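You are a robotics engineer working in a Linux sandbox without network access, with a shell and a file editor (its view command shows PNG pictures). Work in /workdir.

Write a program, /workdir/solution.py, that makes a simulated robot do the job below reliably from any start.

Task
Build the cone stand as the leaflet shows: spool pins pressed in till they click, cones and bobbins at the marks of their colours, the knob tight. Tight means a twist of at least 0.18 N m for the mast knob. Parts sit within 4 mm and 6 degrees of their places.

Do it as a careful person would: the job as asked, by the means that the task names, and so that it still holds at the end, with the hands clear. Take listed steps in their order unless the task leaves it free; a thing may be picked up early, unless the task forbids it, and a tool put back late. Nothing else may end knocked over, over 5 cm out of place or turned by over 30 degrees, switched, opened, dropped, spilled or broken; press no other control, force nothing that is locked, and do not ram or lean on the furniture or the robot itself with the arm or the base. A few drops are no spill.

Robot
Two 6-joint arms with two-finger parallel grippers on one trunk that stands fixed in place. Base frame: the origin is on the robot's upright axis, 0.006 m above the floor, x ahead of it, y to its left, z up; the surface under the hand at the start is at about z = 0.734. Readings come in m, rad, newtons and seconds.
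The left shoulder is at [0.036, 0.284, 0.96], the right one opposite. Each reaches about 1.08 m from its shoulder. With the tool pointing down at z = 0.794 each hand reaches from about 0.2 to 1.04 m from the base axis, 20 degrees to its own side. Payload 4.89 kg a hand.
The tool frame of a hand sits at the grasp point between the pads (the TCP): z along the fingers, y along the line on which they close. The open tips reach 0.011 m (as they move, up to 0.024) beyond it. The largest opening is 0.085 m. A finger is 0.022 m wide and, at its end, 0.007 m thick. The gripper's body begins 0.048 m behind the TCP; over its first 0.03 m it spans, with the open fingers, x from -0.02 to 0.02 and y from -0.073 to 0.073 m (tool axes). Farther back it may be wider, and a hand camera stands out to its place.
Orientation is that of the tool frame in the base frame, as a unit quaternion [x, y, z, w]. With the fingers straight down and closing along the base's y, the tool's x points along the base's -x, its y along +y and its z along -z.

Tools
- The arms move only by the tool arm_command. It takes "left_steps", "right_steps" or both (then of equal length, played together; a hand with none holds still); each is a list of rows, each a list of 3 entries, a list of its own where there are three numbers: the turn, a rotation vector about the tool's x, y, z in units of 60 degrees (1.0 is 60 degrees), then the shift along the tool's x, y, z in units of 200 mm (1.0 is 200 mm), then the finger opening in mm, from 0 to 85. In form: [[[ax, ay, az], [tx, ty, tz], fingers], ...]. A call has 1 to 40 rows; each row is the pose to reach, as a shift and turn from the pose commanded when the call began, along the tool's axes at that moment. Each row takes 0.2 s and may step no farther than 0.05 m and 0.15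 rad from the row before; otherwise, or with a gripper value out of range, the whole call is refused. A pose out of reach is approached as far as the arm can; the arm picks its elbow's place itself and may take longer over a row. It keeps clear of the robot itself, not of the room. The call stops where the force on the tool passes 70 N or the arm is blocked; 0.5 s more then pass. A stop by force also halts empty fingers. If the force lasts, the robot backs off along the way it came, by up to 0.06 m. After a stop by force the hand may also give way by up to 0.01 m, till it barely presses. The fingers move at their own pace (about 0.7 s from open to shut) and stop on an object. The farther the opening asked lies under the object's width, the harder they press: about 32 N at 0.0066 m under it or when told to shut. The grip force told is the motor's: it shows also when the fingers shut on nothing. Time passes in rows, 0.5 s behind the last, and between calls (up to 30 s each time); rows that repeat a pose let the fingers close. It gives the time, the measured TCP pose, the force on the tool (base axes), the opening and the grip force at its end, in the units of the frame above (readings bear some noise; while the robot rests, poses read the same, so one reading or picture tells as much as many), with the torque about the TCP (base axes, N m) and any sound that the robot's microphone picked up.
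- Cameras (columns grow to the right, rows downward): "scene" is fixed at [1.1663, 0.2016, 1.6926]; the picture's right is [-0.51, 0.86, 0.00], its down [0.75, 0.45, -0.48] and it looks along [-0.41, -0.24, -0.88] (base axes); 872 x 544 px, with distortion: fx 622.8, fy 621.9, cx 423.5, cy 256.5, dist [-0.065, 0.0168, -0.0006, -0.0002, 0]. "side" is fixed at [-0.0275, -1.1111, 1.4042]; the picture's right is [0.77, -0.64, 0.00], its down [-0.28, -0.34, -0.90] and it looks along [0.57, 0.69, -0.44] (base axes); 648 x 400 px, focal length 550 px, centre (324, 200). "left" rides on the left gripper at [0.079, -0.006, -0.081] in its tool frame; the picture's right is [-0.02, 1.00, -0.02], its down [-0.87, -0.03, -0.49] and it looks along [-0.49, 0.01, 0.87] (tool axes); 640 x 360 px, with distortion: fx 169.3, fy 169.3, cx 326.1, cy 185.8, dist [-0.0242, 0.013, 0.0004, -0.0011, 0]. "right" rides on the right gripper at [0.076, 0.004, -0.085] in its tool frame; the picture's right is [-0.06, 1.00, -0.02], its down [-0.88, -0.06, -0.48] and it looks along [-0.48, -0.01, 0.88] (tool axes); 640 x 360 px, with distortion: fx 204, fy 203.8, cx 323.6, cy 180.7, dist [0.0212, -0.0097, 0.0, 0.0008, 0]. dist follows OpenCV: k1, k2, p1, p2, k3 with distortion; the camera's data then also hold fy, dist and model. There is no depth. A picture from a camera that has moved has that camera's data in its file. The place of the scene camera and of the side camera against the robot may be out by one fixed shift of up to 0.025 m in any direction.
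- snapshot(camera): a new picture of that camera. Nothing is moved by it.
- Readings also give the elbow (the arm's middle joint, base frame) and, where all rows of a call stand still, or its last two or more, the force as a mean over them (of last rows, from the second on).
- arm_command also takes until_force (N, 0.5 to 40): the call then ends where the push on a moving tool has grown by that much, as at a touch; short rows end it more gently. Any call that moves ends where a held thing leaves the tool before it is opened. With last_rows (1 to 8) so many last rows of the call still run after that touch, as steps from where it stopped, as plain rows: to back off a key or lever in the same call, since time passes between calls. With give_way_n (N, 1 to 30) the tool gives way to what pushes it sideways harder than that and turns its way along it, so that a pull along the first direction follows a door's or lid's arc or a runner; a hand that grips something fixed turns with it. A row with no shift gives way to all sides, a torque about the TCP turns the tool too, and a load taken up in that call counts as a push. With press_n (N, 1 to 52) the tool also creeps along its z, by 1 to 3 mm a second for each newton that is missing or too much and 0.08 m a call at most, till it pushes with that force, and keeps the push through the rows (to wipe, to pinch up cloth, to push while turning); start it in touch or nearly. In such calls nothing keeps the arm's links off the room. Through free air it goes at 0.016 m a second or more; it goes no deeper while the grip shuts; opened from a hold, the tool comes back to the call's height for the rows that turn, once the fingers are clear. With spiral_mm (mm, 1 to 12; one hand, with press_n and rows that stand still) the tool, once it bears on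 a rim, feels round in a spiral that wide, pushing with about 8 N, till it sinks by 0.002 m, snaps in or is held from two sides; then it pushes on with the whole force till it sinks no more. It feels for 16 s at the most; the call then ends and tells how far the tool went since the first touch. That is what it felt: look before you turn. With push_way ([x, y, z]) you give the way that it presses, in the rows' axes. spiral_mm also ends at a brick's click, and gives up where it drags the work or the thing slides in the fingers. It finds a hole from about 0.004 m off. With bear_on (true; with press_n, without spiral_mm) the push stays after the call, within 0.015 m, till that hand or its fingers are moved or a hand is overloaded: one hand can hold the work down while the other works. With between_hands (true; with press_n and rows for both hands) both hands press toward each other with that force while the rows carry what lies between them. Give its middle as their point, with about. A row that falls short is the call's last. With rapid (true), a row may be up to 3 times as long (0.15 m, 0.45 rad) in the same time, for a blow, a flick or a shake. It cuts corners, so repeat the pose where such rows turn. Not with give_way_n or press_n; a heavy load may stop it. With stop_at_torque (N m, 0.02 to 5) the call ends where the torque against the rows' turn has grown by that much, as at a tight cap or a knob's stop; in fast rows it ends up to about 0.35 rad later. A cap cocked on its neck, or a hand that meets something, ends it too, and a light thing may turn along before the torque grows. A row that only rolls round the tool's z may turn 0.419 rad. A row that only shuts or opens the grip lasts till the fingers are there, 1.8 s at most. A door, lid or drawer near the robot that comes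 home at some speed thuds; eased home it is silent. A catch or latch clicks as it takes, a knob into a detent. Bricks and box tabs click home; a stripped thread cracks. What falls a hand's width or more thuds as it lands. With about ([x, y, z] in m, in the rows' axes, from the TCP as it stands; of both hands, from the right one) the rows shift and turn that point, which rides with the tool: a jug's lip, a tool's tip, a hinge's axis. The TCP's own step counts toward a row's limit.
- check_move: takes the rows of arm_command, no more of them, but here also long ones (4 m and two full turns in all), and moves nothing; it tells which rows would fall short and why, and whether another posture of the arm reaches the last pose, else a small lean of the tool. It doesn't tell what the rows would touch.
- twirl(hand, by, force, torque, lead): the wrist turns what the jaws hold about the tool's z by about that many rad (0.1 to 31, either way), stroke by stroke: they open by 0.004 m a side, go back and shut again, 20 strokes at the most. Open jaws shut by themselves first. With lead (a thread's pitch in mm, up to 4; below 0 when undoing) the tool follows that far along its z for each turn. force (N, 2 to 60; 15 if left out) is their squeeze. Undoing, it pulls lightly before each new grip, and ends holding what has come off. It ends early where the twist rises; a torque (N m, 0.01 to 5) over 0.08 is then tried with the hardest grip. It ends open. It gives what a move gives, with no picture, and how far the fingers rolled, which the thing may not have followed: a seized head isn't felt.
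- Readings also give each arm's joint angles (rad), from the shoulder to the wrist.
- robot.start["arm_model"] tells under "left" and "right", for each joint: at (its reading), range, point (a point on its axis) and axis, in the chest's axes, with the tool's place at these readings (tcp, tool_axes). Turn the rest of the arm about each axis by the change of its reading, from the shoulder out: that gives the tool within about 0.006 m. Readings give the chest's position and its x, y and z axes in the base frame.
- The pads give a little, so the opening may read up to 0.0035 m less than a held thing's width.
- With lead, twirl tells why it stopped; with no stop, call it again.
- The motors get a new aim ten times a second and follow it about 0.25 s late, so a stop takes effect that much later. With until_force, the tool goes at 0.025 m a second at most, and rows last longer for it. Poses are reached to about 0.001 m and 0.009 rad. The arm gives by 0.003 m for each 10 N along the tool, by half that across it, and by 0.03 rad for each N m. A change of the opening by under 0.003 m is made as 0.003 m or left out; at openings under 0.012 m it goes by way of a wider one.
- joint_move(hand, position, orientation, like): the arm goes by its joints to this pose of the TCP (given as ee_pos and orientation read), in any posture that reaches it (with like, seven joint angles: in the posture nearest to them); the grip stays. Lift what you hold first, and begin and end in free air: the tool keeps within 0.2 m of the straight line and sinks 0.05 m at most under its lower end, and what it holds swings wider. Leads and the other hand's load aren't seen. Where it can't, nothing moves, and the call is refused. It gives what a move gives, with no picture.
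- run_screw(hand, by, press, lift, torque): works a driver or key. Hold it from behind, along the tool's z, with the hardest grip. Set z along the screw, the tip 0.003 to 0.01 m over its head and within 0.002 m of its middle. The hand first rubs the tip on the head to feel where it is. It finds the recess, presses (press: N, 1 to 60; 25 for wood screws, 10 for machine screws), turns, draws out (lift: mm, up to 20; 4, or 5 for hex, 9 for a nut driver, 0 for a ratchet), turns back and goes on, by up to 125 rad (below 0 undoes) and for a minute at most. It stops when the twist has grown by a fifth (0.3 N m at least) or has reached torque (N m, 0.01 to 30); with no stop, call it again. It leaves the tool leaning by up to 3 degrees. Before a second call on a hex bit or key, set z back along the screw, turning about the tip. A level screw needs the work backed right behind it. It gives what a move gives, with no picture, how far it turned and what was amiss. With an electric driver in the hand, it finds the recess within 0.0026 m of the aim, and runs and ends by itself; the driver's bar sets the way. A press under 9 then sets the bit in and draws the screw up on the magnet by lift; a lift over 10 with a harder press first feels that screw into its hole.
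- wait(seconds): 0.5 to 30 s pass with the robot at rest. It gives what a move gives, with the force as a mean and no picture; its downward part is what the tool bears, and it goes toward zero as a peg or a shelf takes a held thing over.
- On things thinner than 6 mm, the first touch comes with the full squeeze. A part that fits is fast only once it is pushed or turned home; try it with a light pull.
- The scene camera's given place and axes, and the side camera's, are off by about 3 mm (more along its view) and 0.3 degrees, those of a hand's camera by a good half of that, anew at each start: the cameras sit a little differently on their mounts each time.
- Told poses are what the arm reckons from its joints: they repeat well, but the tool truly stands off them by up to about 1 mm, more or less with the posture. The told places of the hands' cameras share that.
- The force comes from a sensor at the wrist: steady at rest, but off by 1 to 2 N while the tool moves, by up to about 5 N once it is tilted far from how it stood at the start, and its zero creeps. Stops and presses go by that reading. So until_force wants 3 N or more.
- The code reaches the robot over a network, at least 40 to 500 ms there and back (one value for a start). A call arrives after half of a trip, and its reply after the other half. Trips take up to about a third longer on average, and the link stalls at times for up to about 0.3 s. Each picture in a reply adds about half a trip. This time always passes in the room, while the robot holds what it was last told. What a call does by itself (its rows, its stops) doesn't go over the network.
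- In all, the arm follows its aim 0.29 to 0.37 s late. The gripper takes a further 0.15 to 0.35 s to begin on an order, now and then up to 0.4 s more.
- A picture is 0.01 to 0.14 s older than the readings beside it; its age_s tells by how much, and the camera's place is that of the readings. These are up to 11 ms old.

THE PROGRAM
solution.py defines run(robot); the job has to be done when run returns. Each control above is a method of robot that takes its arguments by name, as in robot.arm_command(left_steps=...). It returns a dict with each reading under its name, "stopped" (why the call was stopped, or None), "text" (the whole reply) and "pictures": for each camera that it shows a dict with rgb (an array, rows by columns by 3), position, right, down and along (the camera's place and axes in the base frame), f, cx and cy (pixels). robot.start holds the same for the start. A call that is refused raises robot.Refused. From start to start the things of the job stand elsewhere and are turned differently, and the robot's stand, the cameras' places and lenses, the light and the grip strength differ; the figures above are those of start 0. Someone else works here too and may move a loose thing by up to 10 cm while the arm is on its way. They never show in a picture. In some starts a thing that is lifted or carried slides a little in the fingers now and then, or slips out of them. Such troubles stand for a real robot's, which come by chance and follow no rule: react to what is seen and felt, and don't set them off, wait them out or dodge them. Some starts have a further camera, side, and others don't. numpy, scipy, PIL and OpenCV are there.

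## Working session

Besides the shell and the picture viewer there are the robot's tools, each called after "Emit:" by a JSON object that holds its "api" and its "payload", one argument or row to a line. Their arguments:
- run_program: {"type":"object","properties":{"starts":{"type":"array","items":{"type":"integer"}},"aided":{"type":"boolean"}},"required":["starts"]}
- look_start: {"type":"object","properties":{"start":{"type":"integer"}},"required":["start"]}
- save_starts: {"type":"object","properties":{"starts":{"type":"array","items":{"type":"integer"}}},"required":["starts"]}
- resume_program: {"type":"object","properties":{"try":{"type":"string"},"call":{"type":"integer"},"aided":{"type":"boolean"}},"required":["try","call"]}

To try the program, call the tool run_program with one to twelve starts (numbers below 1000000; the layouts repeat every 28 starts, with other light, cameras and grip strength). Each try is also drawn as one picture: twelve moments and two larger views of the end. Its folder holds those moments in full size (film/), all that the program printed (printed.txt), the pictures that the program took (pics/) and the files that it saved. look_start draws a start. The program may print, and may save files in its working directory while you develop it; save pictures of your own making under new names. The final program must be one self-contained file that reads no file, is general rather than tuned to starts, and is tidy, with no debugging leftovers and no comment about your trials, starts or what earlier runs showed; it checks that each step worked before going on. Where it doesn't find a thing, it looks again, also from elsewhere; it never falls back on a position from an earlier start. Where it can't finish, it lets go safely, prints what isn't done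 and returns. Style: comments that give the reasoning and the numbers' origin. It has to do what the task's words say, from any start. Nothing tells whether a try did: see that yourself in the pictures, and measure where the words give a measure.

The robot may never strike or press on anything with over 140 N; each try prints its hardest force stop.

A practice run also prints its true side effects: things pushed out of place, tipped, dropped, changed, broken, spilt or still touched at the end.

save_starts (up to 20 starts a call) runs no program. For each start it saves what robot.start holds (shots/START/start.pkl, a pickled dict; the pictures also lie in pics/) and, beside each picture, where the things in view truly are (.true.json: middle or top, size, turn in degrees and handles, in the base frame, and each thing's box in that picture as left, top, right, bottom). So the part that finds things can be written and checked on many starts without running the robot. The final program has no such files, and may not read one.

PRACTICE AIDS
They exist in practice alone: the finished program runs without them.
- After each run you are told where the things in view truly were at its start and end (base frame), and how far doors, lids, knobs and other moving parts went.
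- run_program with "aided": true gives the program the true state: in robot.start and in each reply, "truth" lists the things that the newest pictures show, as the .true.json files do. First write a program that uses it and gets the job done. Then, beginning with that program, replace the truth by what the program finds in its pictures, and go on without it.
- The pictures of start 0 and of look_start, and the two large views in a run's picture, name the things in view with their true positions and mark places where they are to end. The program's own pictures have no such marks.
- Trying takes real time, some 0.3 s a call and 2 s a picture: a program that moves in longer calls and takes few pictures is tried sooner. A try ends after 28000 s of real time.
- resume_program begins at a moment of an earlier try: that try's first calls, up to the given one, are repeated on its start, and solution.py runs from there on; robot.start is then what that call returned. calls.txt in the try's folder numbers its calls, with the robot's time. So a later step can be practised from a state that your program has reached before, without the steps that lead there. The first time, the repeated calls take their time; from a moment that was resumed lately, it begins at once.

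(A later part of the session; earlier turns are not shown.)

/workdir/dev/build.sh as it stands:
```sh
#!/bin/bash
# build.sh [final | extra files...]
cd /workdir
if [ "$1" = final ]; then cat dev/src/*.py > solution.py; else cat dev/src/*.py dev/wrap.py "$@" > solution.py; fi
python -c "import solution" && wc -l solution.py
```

```bash
cd /workdir; cat dev/src/d_body.py
```

```text
# ---------------------------------------------------------------- the robot's body
# A hand's pose is the row (x, y, z, yaw, lean). The fingers always close along a level line.
# At yaw 0 and lean 0 they point down, with the camera on the robot's side; a lean tips them
# about the closing line towards the yaw's direction.

def tool_axes(poses):
    yaw, lean = poses[..., 3], poses[..., 4, None]
    ahead = np.stack([np.cos(yaw), np.sin(yaw), 0 * yaw], -1)
    return np.stack([-np.cos(lean) * ahead - np.sin(lean) * UP, np.cross(UP, ahead),
                     np.sin(lean) * ahead - np.cos(lean) * UP], -1)


def tool_frame(pose):
    result = frame(pose[:3])
    result[:3, :3] = tool_axes(pose)
    return result


def tool_pose(frames, pivot=(0, 0, 0)):
    """The nearest poses to tool frames that leave the pivot, a point of the tool, where it is."""
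    yaw = np.arctan2(-frames[..., 0, 1], frames[..., 1, 1])
    lean = np.arctan2(frames[..., 0, 2] * np.cos(yaw) + frames[..., 1, 2] * np.sin(yaw), -frames[..., 2, 2])
    poses = np.concatenate([frames[..., :3, 3], np.stack([yaw, lean], -1)], -1)
    poses[..., :3] += (frames[..., :3, :3] - tool_axes(poses)) @ np.array(pivot, float)
    return poses


def shifted(pose, by):
    return pose + np.r_[by, 0, 0]


def raised(pose, by):
    return shifted(pose, by * UP)


def carried(poses, points):
    """Points of the tool in the base frame, as (pose, point, 3)."""
    return points @ np.swapaxes(tool_axes(poses), 1, 2) + poses[:, None, :3]


def tip_length(opening):
    """How far the tips reach beyond the TCP: 11 mm when open, 24 mm when shut, on 57 mm links."""
    return 24.3 - 57.15 + np.sqrt(57.15 ** 2 - (opening / 2 - 5.2) ** 2)


def finger_solids(opening, tip=None):
    """The two pads, the two linkages and the palm, as outlined in the scene camera's pictures."""
    y, tip, shut = opening / 2, tip or tip_length(opening), 1 - opening / 85

    def prism(half_x, side, outline):
        return Solid([(x, side * across, z) for across, z in outline for x in (-half_x, half_x)])

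    pad = [(y, tip), (y + 7.5, tip), (y + 14, tip - 20), (y + 14, tip - 38), (y, tip - 38)]
    links = [(y + 1, tip - 38), (y + 14, tip - 38), (y + 32, tip - 46), (68 - 7 * shut, 27 * shut - 92),
             (30, -90), (6, -78), (y + 1, tip - 46)]
    palm = [oblong(20, 18, -63), oblong(20, 42, -80), circle(38, -95, count=12), circle(38, -142, count=12)]
    return [prism(11, 1, pad), prism(11, -1, pad), prism(19.5, 1, links), prism(19.5, -1, links), Solid(np.vstack(palm))]


def pad_edges(opening):
    """What the hand's camera shows of the pads: 22 x 37.5 mm, 1.2 mm of dark rubber on a light plate."""
    pads, tip = Shape(spacing=1), tip_length(opening)
    for side in (-1, 1):
        face, seam, back = side * (opening / 2 + np.array([0, 1.25, 6.45]))
        pads.line((-11, face, tip - 30), (-11, face, tip - 6)).line((-6, face, tip), (6, face, tip))
        pads.line((11, seam, tip - 36), (11, seam, tip - 6)).line((11, back, tip - 36), (11, back, tip - 14))
        pads.line((11, seam, tip - 37.5), (11, back, tip - 37.5))
    return pads


def skin(solids, spacing):
    """Points all over the solids' surfaces, about that far apart."""
    result = []
    for solid in solids:
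        points = []
        for triangle in solid.corners[ConvexHull(solid.corners).simplices]:
            count = int(2 * norm(np.ptp(triangle, axis=0)) / spacing) + 1
            i, j = np.triu_indices(count + 1)
            points.append(np.c_[i, j - i, count - j] @ triangle / count)
        points = np.vstack(points)
        result += [points[np.unique(np.round(points / spacing), axis=0, return_index=True)[1]], solid.corners]
    return np.vstack(result)


class Limb:
    """An arm's measures, from the start's arm model: what it reaches and what room it takes."""

    # The links' housings lie within this distance of the lines between the joints.
    GIRTH = 52

    def __init__(self, start, side):
        model = start["arm_model"][side]
        joints, axes = 1000 * np.array(model["point"]), np.array(model["axis"])
        self.side = side
        self.shoulder = 1000 * np.array(start["chest position"]) + joints[0]
        self.upper = norm(np.cross(joints[3] - joints[1], axes[1]))
        self.fore = norm(joints[4] - joints[3])
        self.offset = (joints[5] - joints[0]) @ axes[1]
        self.wrist = abs((joints[6] - joints[5]) @ axes[5])
        self.tool = abs((1000 * np.array(model["tcp"]) - joints[5]) @ axes[6])
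        self.roll_limit = model["range"][6][1]
        self.mount = inv(told_tool(start, side)) @ told_camera(start["pictures"][side])
        housing = apply(self.mount, np.vstack([oblong(15, 15, 0), oblong(15, 15, -26)]))
        bracket = np.vstack([housing[4:], oblong(5, 15, -115, (35, 0)), oblong(5, 15, -142, (35, 0))])
        plug = np.vstack([oblong(14, 20, z, (-44, 0)) for z in (-130, -85)])
        self.fittings = skin([Solid(housing), Solid(bracket), Solid(plug)], 9)

    @lru_cache(maxsize=None)
    def hand_points(self, opening, shut_to):
        """Points on the pads, as long as they get while shutting, and points on the rest of the hand."""
        solids = finger_solids(opening, tip_length(shut_to))
        return skin(solids[:2], 5), np.vstack([skin(solids[2:], 9), self.fittings])

    def posture(self, poses):
        """For each pose: the reach to spare in mm, the last joint's angle, and the joints from the hand up."""
        axes = tool_axes(poses)
        hand = poses[:, :3] - self.tool * axes[..., 2]
        out = hand - self.shoulder
        swing = np.arctan2(out[:, 1], out[:, 0]) - np.arcsin(np.clip(self.offset / norm(out[:, :2], axis=1), -1, 1))
        across = np.c_[-np.sin(swing), np.cos(swing), 0 * swing]
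        ahead = unit(np.cross(axes[..., 2], across))
        wrist = hand - self.wrist * ahead
        span = wrist - self.offset * across - self.shoulder
        length = norm(span, axis=1, keepdims=True)
        along = (length ** 2 + self.upper ** 2 - self.fore ** 2) / (2 * length)
        rise = np.sqrt(np.maximum(self.upper ** 2 - along ** 2, 0))
        elbow = self.shoulder + (along * span + rise * np.cross(span, across)) / length
        roll = np.arctan2((ahead * axes[..., 1]).sum(1), -(ahead * axes[..., 0]).sum(1))
        joints = [hand + 90 * axes[..., 2], hand, wrist, self.shoulder + span, elbow]
        return self.upper + self.fore - length[:, 0], roll, joints

    def reaches(self, poses, spare=10):
        """Also rules out fingers that point along the elbow's axis, where the wrist locks, or back at the forearm."""
        left, roll, (fingers, hand, wrist, cuff, _) = self.posture(poses)
        sideways = (unit(fingers - hand) * unit(wrist - cuff)).sum(1)
        return (left > spare) & (abs(roll) < self.roll_limit - 0.06) & (abs(sideways) < 0.88) & (unit(wrist - hand)[:, 2] < 0.8)

    def bones(self, poses):
        """Points along the wrist's and the forearm's middle lines, which run on 20 mm past each joint."""
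        joints = self.posture(poses)[2]
        return np.concatenate([np.linspace(start - 20 * unit(end - start), end + 20 * unit(end - start), count, axis=1)
                               for start, end, count in zip(joints, joints[1:], (5, 5, 6, 12))], 1)

    def unwound(self, poses):
        """The same poses with the yaw on the turn that the last joint can take."""
        out = poses[..., :3] - self.tool * tool_axes(poses)[..., 2] - self.shoulder
        swing = np.arctan2(out[..., 1], out[..., 0]) - self.offset / norm(out[..., :2], axis=-1)
        poses = poses.copy()
        poses[..., 3] = swing + wrap(poses[..., 3] - swing)
        return poses

    def drawn_in(self, poses):
        """The same poses, pulled towards the shoulder where they are out of reach."""
        poses = poses.copy()
        for _ in range(4):
            short = np.maximum(7 - self.posture(poses)[0], 0)
            poses[:, :2] += short[:, None] * unit(self.shoulder[:2] - poses[:, :2])
        return poses


def told_tool(reply, side):
    return frame(1000 * np.array(reply[side + "_ee_pos"]), Rotation.from_quat(reply[side + "_orientation"]).as_rotvec())


def told_camera(picture):
    axes = np.array([picture["right"], picture["down"], picture["along"]]).T
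    return frame(1000 * np.array(picture["position"]), Rotation.from_matrix(axes).as_rotvec())


def straight(start, end, stride=40.0):
    """Poses from start (left out) to end, within a row's limits of 50 mm and 0.15 rad."""
    count = int(max(norm(end[:3] - start[:3]) / stride, norm(end[3:] - start[3:]) / 0.13)) + 1
    return np.linspace(start, end, count + 1)[1:]


class Arm(Limb):
    """Moves one arm and takes its camera's pictures."""

    def __init__(self, robot, side):
        super().__init__(robot.start, side)
        self.robot, self.reading = robot, robot.start
        self.opening = 85
        self.held = self.grip = None
        self.clicked = False
        # Where the pads and the camera truly are against their told frames; see Scene.calibrate.
        self.pad_error, self.camera_error = np.eye(4), np.eye(4)
        # At rest the hand is in front of its own shoulder, short of the table and of the other arm's way.
        self.rest = np.r_[self.shoulder + (360, 0, 80), 0, 0]

    @property
    def frame(self):
        return told_tool(self.reading, self.side) @ self.pad_error

    @property
    def pose(self):
        return self.unwound(tool_pose(self.frame))

    @property
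    def width(self):
        return 1000 * self.reading[self.side + "_gripper_width"]

    def torque_about(self, point):
        """The torque on the hand about the upright through a point, in N m."""
        lever = (self.frame[:3, 3] - point) / 1000
        return self.reading[self.side + "_torque"][2] + np.cross(lever, self.reading[self.side + "_force"])[2]

    def steps_to(self, poses):
        """Poses as seen from the measured one, so that errors don't add up from call to call."""
        return [inv(self.frame) @ tool_frame(pose) for pose in poses]

    def command(self, steps, **options):
        """Plays frames given in the tool's present one. True if the call ended early."""
        steps = [self.pad_error @ step @ inv(self.pad_error) for step in steps]
        rows = [[(Rotation.from_matrix(step[:3, :3]).as_rotvec() / (60 * DEG)).tolist(),
                 (step[:3, 3] / 200).tolist(), float(self.opening)] for step in steps]
        try:
            self.reading = self.robot.arm_command(**{self.side + "_steps": rows}, **options)
        except self.robot.Refused as refusal:
            raise Setback(f"a move was refused: {refusal}") from refusal
        stopped = self.reading["stopped"] or ""
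        self.clicked |= "snap" in str(self.reading.get("heard"))
        emptied = "left the tool" in stopped
        if self.held and (emptied or self.width < 3):
            part, self.held = self.held, None
            part.attach(None)
            part.lost = True
            raise Setback(f"the {part} slipped out of the fingers")
        if stopped and not (options or emptied):
            raise Bump(f"the {self.side} arm was stopped: {stopped}")
        return bool(stopped)

    def move(self, poses, **options):
        """Goes through any number of poses. True if it ended early."""
        # 22 rows keep a call's whole turn under half a revolution.
        for first in range(0, len(poses), 22):
            if self.command(self.steps_to(poses[first:first + 22]), **options):
                return True
        # Near full reach a quick call may end up to 10 mm short.
        short = norm(self.pose[:3] - poses[-1][:3]) > 2.5
        return short and self.command(self.steps_to([*straight(self.pose, poses[-1], 10), poses[-1]]), **options)

    def go(self, pose):
        self.move([*straight(self.pose, pose, 25), pose])

    def lift(self, by):
        self.go(self.drawn_in(raised(self.pose, by)[None])[0])

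    def feel(self, stops, goal, force, pace):
        """Pauses at each of the stops, then nears a goal by pace mm a row. True if it met that much force.

        Plain calls land some 0.4 mm off at random; calls that watch the force don't, so they also serve for fine aim.
        """
        poses = [self.pose]
        for stop in stops:
            poses += [*straight(poses[-1], stop, 20), stop]
        return self.command(self.steps_to([*poses[1:], *straight(poses[-1], goal, pace)]), until_force=force)

    def press(self, height, force):
        """Pushes straight down to a height, with up to that force. The arm gives by some 0.7 mm a newton."""
        self.feel([], raised(self.pose, height - self.pose[2] - 0.7 * force), force, 1.5)

    def fingers(self, opening):
        if opening != self.opening:
            self.opening = opening
            self.command([np.eye(4)] * 2)

    def look(self, wide=False):
        """A picture; for a wide one empty fingers open out of the way."""
        if wide and not self.held:
            self.fingers(85)
        picture = self.robot.snapshot(camera=self.side)["pictures"][self.side]
        hand = [solid.moved(self.frame) for solid in finger_solids(self.width)]
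        return View(picture, told_camera(picture) @ self.camera_error, self.side, hand, self.frame)
```

```bash
cd /workdir; cat dev/leafs.py; ls -la v | tail -30; cat /tmp/s0.txt /tmp/s1.txt
```

```text
import warnings;warnings.simplefilter('ignore')
exec(open('/workdir/dev/lib.py').read())
for run in all_surveys()[int(sys.argv[1])::2]:
    S,V=with_foot(run);S.things+=[Thing(k,c,shapes_of(k,S.scale)[0]) for k,c in TALL_THINGS];t=S.things[1]
    G=sorted(S.standing_guesses(t,V,Sweep(V),S.area_for(t,True)),key=lambda s:-s.merit);out=[]
    for g in G:
        if all(norm(g.frame[:2,3]-o.frame[:2,3])>25 for o in out):out.append(g)
    pickle.dump([(g.merit,g.frame) for g in out],open(f'/workdir/runs/{run}/leaf.pkl','wb'))
    print(run[9:],*['%.2f@%d,%d,%d'%(g.merit,*(g.frame-S.foot.frame)[:2,3],heading(g.frame)/DEG) for g in out[:3]],flush=True)
total 22872
drwxr-xr-x 2 agent agent    4096 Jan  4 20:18 .
drwxr-xr-x 9 agent agent    4096 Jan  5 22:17 ..
-rw-r--r-- 1 agent agent 1909487 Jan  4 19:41 a.png
-rw-r--r-- 1 agent agent 1915341 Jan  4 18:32 b.png
-rw-r--r-- 1 agent agent  715745 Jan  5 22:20 m.png
-rw-r--r-- 1 agent agent 4104157 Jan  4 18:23 scenes0.png
-rw-r--r-- 1 agent agent 4005742 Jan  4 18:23 scenes1.png
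-rw-r--r-- 1 agent agent 4192722 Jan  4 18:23 scenes2.png
-rw-r--r-- 1 agent agent 3914994 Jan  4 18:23 scenes3.png
-rw-r--r-- 1 agent agent 2645641 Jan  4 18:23 scenes4.png
```

```bash
cd /workdir; cat dev/leaf.py; ls shots/*/pics/000_side.png | wc -l
```

```text
exec(open('/workdir/dev/lib.py').read())
ims=[];names=[]
for d in [d for g in sys.argv[1:] for d in sorted(glob.glob('/workdir/runs/'+g)) if os.path.exists(d+'/rec.pkl')]:
    r=Replay(os.path.basename(d))
    if not r.states: continue
    B=state_at(r,0);S=B.scene;L,=S.all('leaflet')
    if L.local is None: print(d,'no leaflet');continue
    u,v=np.meshgrid(np.linspace(210,-210,300),np.linspace(297,0,212));P=apply(L.frame,np.dstack([v*.5,u,v*.866+2]))
    best=[]
    for n in sorted(r.files)[:22]:
        w=view_at(r,B,n);px=w.project(P[::20,::20]);ok=w.sees(P[::20,::20].reshape(-1,3)).mean();best.append((ok**4*np.sqrt(abs(cv2.contourArea(px[[0,0,-1,-1],[0,-1,-1,0]].astype(np.float32)))),w))
    w=max(best,key=lambda b:b[0])[1];im=cv2.remap(w.rgb[:,:,::-1],w.project(P).astype(np.float32),None,cv2.INTER_CUBIC)
    im=np.clip(im*(230/np.percentile(im,85,axis=(0,1))),0,255).astype(np.uint8);cv2.putText(im,d.split('start')[1],(240,18),0,.6,(0,0,255),2);ims.append(im)
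grid(ims,5)
65
```

View /workdir/shots/236/pics/000_side.png

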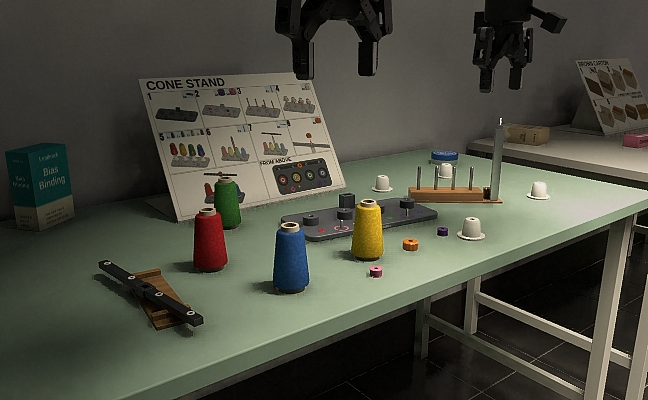

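```bash
cd /workdir; cat dev/src/f_plan.py; sleep 400; cat /tmp/s0.txt /tmp/s1.txt
```

```text
# ---------------------------------------------------------------- grips and paths

BLOCKED = 100.0


class Relief:
    """Height maps of all that stands on the table, widened by several margins.

    Hands come and go straight up and down, so whatever is above the map is clear all the way.
    """

    CELL = 2
    LOW, SIZE = np.array([100, -1100]), (700, 1100)

    def __init__(self, scene, meant=()):
        """The things that are meant to be close to the hand count only with the tightest margin."""
        self.table, self.failures, self.unsafe = scene.table, scene.failures, scene.unsafe
        standing = [thing for thing in scene.things if thing.local is not None]
        others = self.tops([thing for thing in standing if thing not in meant])
        others[:, self.cells(np.array([0, scene.fence]))[1]:] = 2000
        self.bare = np.maximum(others, self.tops([thing for thing in standing if thing in meant]))
        self.maps = [self.widened(self.bare, 4), self.widened(others, 10), self.widened(others, 20)]
        coarse = self.bare.reshape(self.SIZE[0] // 5, 5, -1, 5).max((1, 3))
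        self.arm_maps = [self.domed(coarse, Limb.GIRTH + margin) for margin in (8, 30)]

    def tops(self, things):
        heights = np.full(self.SIZE, self.table, np.float32)
        for solid in [solid for thing in things for solid in thing.room(self.table)]:
            low, high = (np.clip(self.cells(extreme), 0, self.SIZE)
                         for extreme in (solid.corners.min(0), solid.corners.max(0) + self.CELL))
            window = np.s_[low[0]:high[0], low[1]:high[1]]
            places = self.LOW + self.CELL * np.moveaxis(np.mgrid[window], 0, -1)
            slope = solid.planes[:, 2] + 1e-9
            crossing = -(places @ solid.planes[:, :2].T + solid.planes[:, 3]) / slope
            top, bottom = crossing[..., slope > 0].min(-1), crossing[..., slope < 0].max(-1)
            heights[window] = np.maximum(heights[window], np.where(top >= bottom, top, 0))
        return heights

    def widened(self, heights, margin):
        size = 2 * margin // self.CELL + 1
        return cv2.dilate(heights, cv2.getStructuringElement(cv2.MORPH_ELLIPSE, (size, size)))

    def domed(self, heights, radius):
        """How low the middle of a ball may come."""
        steps = 5 * self.CELL * np.arange(-9, 10)
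        room = radius ** 2 - steps[:, None] ** 2 - steps ** 2
        return ndimage.grey_dilation(heights, footprint=room > 0, structure=np.sqrt(np.maximum(room, 0)))

    def cells(self, points):
        return ((points[..., :2] - self.LOW) / self.CELL + 0.5).astype(int)

    def room(self, points, maps):
        """For each map and each row of points, by how much the lowest point clears the map."""
        i, j = np.moveaxis(self.cells(points) // (self.SIZE[0] // len(maps[0])), -1, 0)
        index = np.ravel_multi_index((i, j), maps[0].shape, mode="clip")
        return np.array([(points[..., 2] - heights.ravel()[index]).min(-1) for heights in maps]).T

    def arm_cost(self, arm, poses):
        return (self.room(arm.bones(poses), self.arm_maps) < 0) @ (BLOCKED, 0.6)

    def grip_cost(self, arm, poses, grip):
        """The pads may come within a millimetre of what is under them, and at a pinch brush past what is beside them.

        The rest of the hand wants more room.
        """
        pads, rest = (carried(poses, points) for points in arm.hand_points(grip.opening, round(grip.width)))
        close = self.room(rest, self.maps) < (3, 9, 18)
        blocked = close[:, 0] | (self.room(pads, [self.bare])[:, 0] < 0.8)
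        close |= self.room(pads, self.maps) < (0.8, -8, -16)
        change = poses[:, None] - self.failures[:, :5]
        repeats = ((norm(change[..., :3], axis=2) < 25) & (abs(wrap(change[..., 3], np.pi)) < 0.5)).sum(1)
        return BLOCKED * blocked + close @ (8, 1.2, 0.3) + self.arm_cost(arm, poses) + 1.5 * repeats

    def travel_cost(self, arm, poses):
        opening = round(arm.width if arm.held else arm.opening)
        load = [apply(arm.held.local, arm.held.shape.surface)] if arm.held else []
        points = carried(poses, np.vstack([*arm.hand_points(opening, opening), *load]))
        lowest = points[..., 2].min(1)
        # A co-worker may have put a cone in the way of a hand that has not looked yet, so it had better pass higher.
        low = 0.1 * (lowest < self.table + 125) * (not load) + (lowest < self.unsafe)
        return (self.room(points, self.maps) < (3, 10, 20)) @ (BLOCKED, 4, 1) + self.arm_cost(arm, poses) + low


def route(relief, arm, goal):
    """The poses that take a hand up, across and down to a goal, at the lowest height that is well clear."""
    start, options = arm.pose, []
    for height in np.arange(max(start[2], goal[2]), max(start[2], goal[2], 1150) + 1, 30):
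        corners = [start, raised(start, height - start[2]), raised(goal, height - goal[2]), goal]
        legs = [arm.drawn_in(straight(a, b, 30 if index != 1 else 12)) for index, (a, b) in enumerate(zip(corners, corners[1:]))]
        costs = [relief.travel_cost(arm, leg) for leg in legs]
        # Straight above its ends the way is as clear as they are.
        for cost, leg, end in zip(costs[::2], legs[::2], (start, goal)):
            cost[norm(leg[:, :2] - end[:2], axis=1) < 1] = 0
        # Near full reach the way up bends inward; as the only way out, it is still never ruled out.
        costs[0] = [min(costs[0].sum(), BLOCKED / 2)]
        options.append((np.concatenate(costs).sum() + height / 300, corners))
        if np.concatenate(costs).sum() == 0:
            break
    cost, corners = min(options, key=lambda option: option[0])
    if cost > BLOCKED:
        raise Setback(f"there is no clear way for the {arm.side} hand")
    if arm.held:
        # A part is carried low as far as the way is clear, since from higher up it would bounce and roll away.
        way, rise = straight(start, raised(goal, start[2] - goal[2]), 12), corners[1][2] - start[2]
        costs = sum(relief.travel_cost(arm, arm.drawn_in(raised(way, by))) for by in np.arange(0, rise + 1, 30))
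        for climb in way[np.cumsum(costs) == 0][-2:-1]:
            corners[1:2] = climb, raised(climb, rise)
    poses = []
    for a, b in zip(corners, corners[1:]):
        if abs(b - a).max() > 0.01:
            # The arm follows 0.3 s late; a pause at each corner keeps it from cutting across.
            poses += [*straight(a, b, 34), b]
    return arm.drawn_in(np.array(poses or [goal]))


Grip = namedtuple("Grip", "frame width opening cost")
# For each kind: the heights of the pads' lowest corner on the part, the best first; the largest
# lean in degrees; and where along or round the part the pads may sit, as (x, y, turn in degrees).
GRIP_CHOICES = {
    "bobbin": ((2,), 36, [(x, 0, 0) for x in (0, -5, 5)]),
    "knob": ((2,), 36, [(x, 0, 0) for x in (0, -5, 5)]),
    "pin": ((45, 35, 54), 60, [(0, 0, 0)]),
    "holder": ((9, 13, 19), 48, [(0, 0, 0)]),
    "cone": ((62, 70, 52), 48, [(0, 0, 0)]),
    "mast": ((125, 105, 140), 60, [(0, 0, 0), (0, 0, 90)]),
    "bar": ((2, 4.5), 42, [(x, 0, 0) for x in (0, -60, 60, -100, 100)]),
    "foot": ((20,), 36, [(*SOCKET, 0), (*SOCKET, 90)]),
}
# Where the pads' middle may sit on a lying part, as (x, z, cost); the costly sites serve to get it out into the open.
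# On a wheel the tips have to reach past its middle, or they squeeze it out.
LYING_SITES = {
    "bobbin": [(0, 10, 0)],
    "knob": [(0, 12, 0)],
    "pin": [(0, 50, 0), (0, 60, 0), (0, 69, 0)],
    "holder": [(0, 24, 0), (0, 28, 0), (0, 34, 0)],
    "cone": [(0, 67, 0), (0, 77, 0), (0, 85, 0), (0, 35, 3)],
    "mast": [(0, 120, 0), (0, 140, 0), (0, 155, 0), (0, 80, 3), (0, 30, 5)],
    "bar": [(0, 6, 0), (-60, 6, 5), (60, 6, 5)],
}
# The part's axis crosses the pads this far behind their tips.
PAD_DEPTH = 10
# A hand waits this far above a part or a seat's mouth while it looks.
HOVER = 24


def pad_drop(lean):
    """How far the pads' lowest corner is below the point at which they hold a part; they are 22 mm wide."""
    return 11 * abs(np.sin(lean)) + PAD_DEPTH * np.cos(lean)


def pad_middle(width):
    return (tip_length(width) - PAD_DEPTH) * UP


@lru_cache(maxsize=None)
def grips_of(kind, scale, fallen=False):
    """The ways to hold a part, each with the tool's frame in the part's."""
    heights, largest, sites = GRIP_CHOICES[kind]
    shape, holds, grips = shapes_of(kind, scale)[0], [], []
    for (rank, height), lean, (x, y, turn) in itertools.product(enumerate(heights), range(-largest, largest + 1, 6), sites):
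        # Upright and central grips are the surest. A lean that lowers the camera also spoils its view.
        holds.append((tool_frame(np.array([x * scale, y * scale, height * scale + pad_drop(lean * DEG), turn * DEG, lean * DEG])),
                      3 * (lean / largest) ** 2 + max(lean, 0) / 100 + 0.15 * rank + abs(x) / 10))
    # A lying part is taken with a lean one way and stood up with a lean the other way. The pads go as low
    # as they can, or a little less where the part is seen too deep in what it lies on.
    rests = [resting(shape, 0, *angles) for angles in FALLEN[kind]] if fallen else []
    for rest, lean in itertools.product(rests, range(-72, 49, 8)):
        # A wheel on its rim can also be got out of a corner by its two faces.
        for (along, level, toll), turn in itertools.product(LYING_SITES[kind], (0, 180, 90) if kind in WHEELS else (0, 180)):
            x, y, z = apply(rest, (along * scale, 0, level * scale)) * ((0, 0, 1) if turn == 90 else 1)
            for rank, height in enumerate(sorted({max(z, gap + pad_drop(lean * DEG)) for gap in (1.1, 2.6)})):
                hold = inv(rest) @ tool_frame(np.array([x, y, height, turn * DEG, lean * DEG]))
                holds.append((hold, toll + 2 * rank + (lean / 60) ** 2 + min((tool_pose(hold)[4] / (60 * DEG)) ** 2, 2)))
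    for hold, cost in holds:
        x, y, z = apply(inv(hold), shape.surface).T
        beyond = np.max([abs(x) - 11, z - PAD_DEPTH, PAD_DEPTH - 37 - z], 0)
        least, width, most = (2 * abs(y[beyond < margin]).max(initial=3.9 * scale) for margin in (-2, 0, 2))
        # Pads that only graze a wider part, such as a holder's flange, give no sure grip.
        if most - least < 5:
            grips.append(Grip(hold @ frame(-pad_middle(width)), width, 2 * round(width / 2) + 14, cost))
    return grips


def symmetries(shape, kind):
    """The turns of a part that change nothing; bobbins, knob and pins are also the same at both ends."""
    spins = [frame(turn=spin * DEG * UP) for spin in range(0, 360, PERIODS.get(kind, 15))]
    flip = frame(shape.height * UP, (0, np.pi, 0))
    return np.array(spins + [flip @ spin for spin in spins if kind in (*WHEELS, "pin")])


def tips_level(pose, grip):
    """The height of the pads' lowest corner."""
    return apply(tool_frame(pose), pad_middle(grip.width))[2] - pad_drop(pose[4])


def headroom(shape, place, pose, grip):
    """The rise that takes the finger tips from a grip to HOVER above the part's top."""
    return apply(place, shape.corners)[:, 2].max() - tips_level(pose, grip) + HOVER


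def stations(relief, arm, part, grips, place, depth=0.0):
    """For each grip, the cost and the hand's pose of the best way to hold a part at a place and rise above it."""
    places = place @ symmetries(part.shape, part.kind)
    costs, best = np.full(len(grips), 2 * BLOCKED), np.zeros((len(grips), 5))
    for index, grip in enumerate(grips):
        frames = places @ grip.frame
        # The fingers point downward and close along a level line; they square a part that is askew by up to 20 degrees.
        askew = np.where(frames[:, 2, 2] < -0.2, abs(frames[:, 2, 1]), 1)
        poses = arm.unwound(tool_pose(frames[askew < np.clip(askew.min() + 0.02, 0.2, 0.35)], pad_middle(grip.width)))
        if len(poses):
            if part.kind in WHEELS and upright(place):
                # The tips reach up to 5 mm under a wheel that was taken off its rim, so it is let go that much higher.
                poses = raised(poses, max(place[2, 3] + 1.5 - tips_level(poses[0], grip), 0))
            rise = max(headroom(part.shape, place, poses[0], grip), depth + HOVER)
            poses = poses[arm.reaches(poses) & arm.reaches(raised(poses, rise))]
        if len(poses):
            spare, roll, _ = arm.posture(raised(poses, rise))
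            cost = relief.grip_cost(arm, poses, grip) + np.maximum(30 - spare, 0) / 40 + 0.05 * abs(roll)
            costs[index], best[index] = cost.min(), poses[cost.argmin()]
    return costs, best


def knob_stroke(relief, arms, grips, place):
    """The arm, grip and poses of the best stroke that turns the knob clockwise, seen from above.

    Where the knob is too far for an upright hand, the hand leans and swings round the knob's axis.
    """
    step, options = 7 * DEG, []
    spins = np.array([frame(turn=spin * UP) for spin in np.arange(0, 2 * np.pi, step)])
    for arm, grip in itertools.product(arms, grips):
        poses = arm.unwound(tool_pose(place @ spins @ grip.frame))
        poses = poses[np.argsort(-poses[:, 3])]
        good = arm.reaches(raised(poses, 10), 15) & (relief.grip_cost(arm, poses, grip) < 1)
        for span, in ndimage.find_objects(ndimage.label(good)[0]):
            # Each stroke that a revolution takes counts as much as a lean of 20 degrees.
            options.append((2 * np.pi / (np.ptp(poses[span, 3]) + 1e-3) + grip.cost, arm, grip, poses[span]))
    if not options or min(option[0] for option in options) > 15:
        raise Setback("no hand can turn the knob")
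    return min(options, key=lambda option: option[0])[1:]


def thumb_pose(relief, arms, point):
    """The arm and pose, as upright as its reach allows, that put the shut fingers' tips on a point."""
    poses = np.array([(*point, yaw * DEG, lean * DEG) for yaw in range(0, 360, 15) for lean in range(-40, 41, 4)])
    poses[:, :3] -= tip_length(0) * tool_axes(poses)[..., 2]
    options = []
    for arm in arms:
        own = arm.unwound(poses)
        # The room is checked 12 mm higher, where a leaning tip's low corner clears what it is to press.
        costs = relief.grip_cost(arm, raised(own, 12), Grip(None, 0, 0, 0)) + BLOCKED * ~arm.reaches(raised(own, HOVER))
        costs += 10 * abs(own[:, 4]) + 0.05 * abs(own[:, 3] - arm.pose[3]) + norm(point - arm.pose[:3]) / 1000
        options.append((costs.min(), arm, own[costs.argmin()]))
    if min(option[0] for option in options) > BLOCKED:
        raise Setback("no hand can press the pin from above")
    return min(options, key=lambda option: option[0])[1:]


def clear_above(relief, arm, pose):
    """The lowest pose over this one, or else further from the wall, that is clear and within reach."""
    poses = [shifted(pose, (0, -aside, rise)) for aside in range(0, 400, 80) for rise in range(0, 240, 20)]
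    poses = arm.unwound(arm.drawn_in(np.array(poses)))
    return poses[np.argmin(np.floor(relief.travel_cost(arm, poses)) + 2 * BLOCKED * ~arm.reaches(poses, 0))]


def vantage(relief, arm, target, yaw, lean, distance):
    """A clear pose from which the camera looks at a target past the finger tips."""
    pose = np.r_[target, yaw, lean]
    sight = np.array([-np.sin(16 * DEG), 0, np.cos(16 * DEG)])
    pose[:3] -= tool_axes(pose) @ (arm.mount[:3, 3] + distance * sight)
    return clear_above(relief, arm, pose)


237 68s leaf 1.12/0.00 cradle 0.74/0.74 t0 e-1
235 63s leaf 1.10/0.00
233 67s leaf 1.01/0.00
231 63s leaf 1.04/0.00 cradle 0.82/0.79 t0 e-1
229 63s leaf 1.16/0.00
228 65s leaf 1.05/0.00
225 55s leaf 1.11/0.00
236 70s leaf 0.86/0.00
234 62s leaf 1.03/0.00
232 65s leaf 1.03/0.00 cradle 0.73/0.72 t0 e-1
230 68s leaf 1.10/0.67 cradle 0.83/0.79 t0 e-1
227 67s leaf 0.98/0.00
226 64s leaf 0.92/0.00 cradle 0.74/0.71 t0 e-1
224 63s leaf 1.11/0.00
```

```bash
cd /workdir; ps aux | grep surveys2 | head -3; cat /tmp/s0.txt /tmp/s1.txt | wc -l; md5sum solution.py
```

```text
agent    19237  0.0  0.0   4320  2668 ?        S    05:21   0:00 grep surveys2
126
f3afd941fdee26750302edd739aa6bb1  solution.py
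```

```bash
cd /workdir; cat /tmp/s0.txt /tmp/s1.txt | sed -E 's/ cradle [0-9./]+ t0 e-1//; s/ [0-9]+s / /; s/ e-1//g' | sort -n | awk 'NF>3 || $3 !~ /\/0.00$/'; echo; cat /tmp/s0.txt /tmp/s1.txt | awk '{print $4}' | sort | head -8 | tr '\n' ' '
```

```text
74 leaf 1.10/0.59
83 leaf 1.07/0.67
94 leaf 1.01/0.69
130 leaf 0.93/0.00 mast 0.57/0.00 t0
135 leaf 1.02/0.64
167 leaf 1.06/0.00 mast 0.57/0.00 t0
169 leaf 1.06/0.71
174 leaf 1.09/0.68
175 leaf 1.06/0.00 mast 0.59/0.00 t0
179 leaf 0.99/0.00 rack 0.84/0.82 t0
185 leaf 1.09/0.69
191 leaf 1.05/0.53
202 leaf 1.08/0.71
203 leaf 1.12/0.72
208 leaf 0.92/0.58
211 leaf 1.05/0.50
221 leaf 1.10/0.72
230 leaf 1.10/0.67

0.80/0.00 0.81/0.00 0.86/0.00 0.88/0.00 0.89/0.00 0.89/0.00 0.90/0.00 0.91/0.00 
```

```bash
cd /workdir; dev/build.sh final; rm -rf dev/src_v11; cp -r dev/src dev/src_v11; md5sum solution.py
```

```text
2325 solution.py
dcb7bd66b41b03019846f0dc7fd1a41d  solution.py
```

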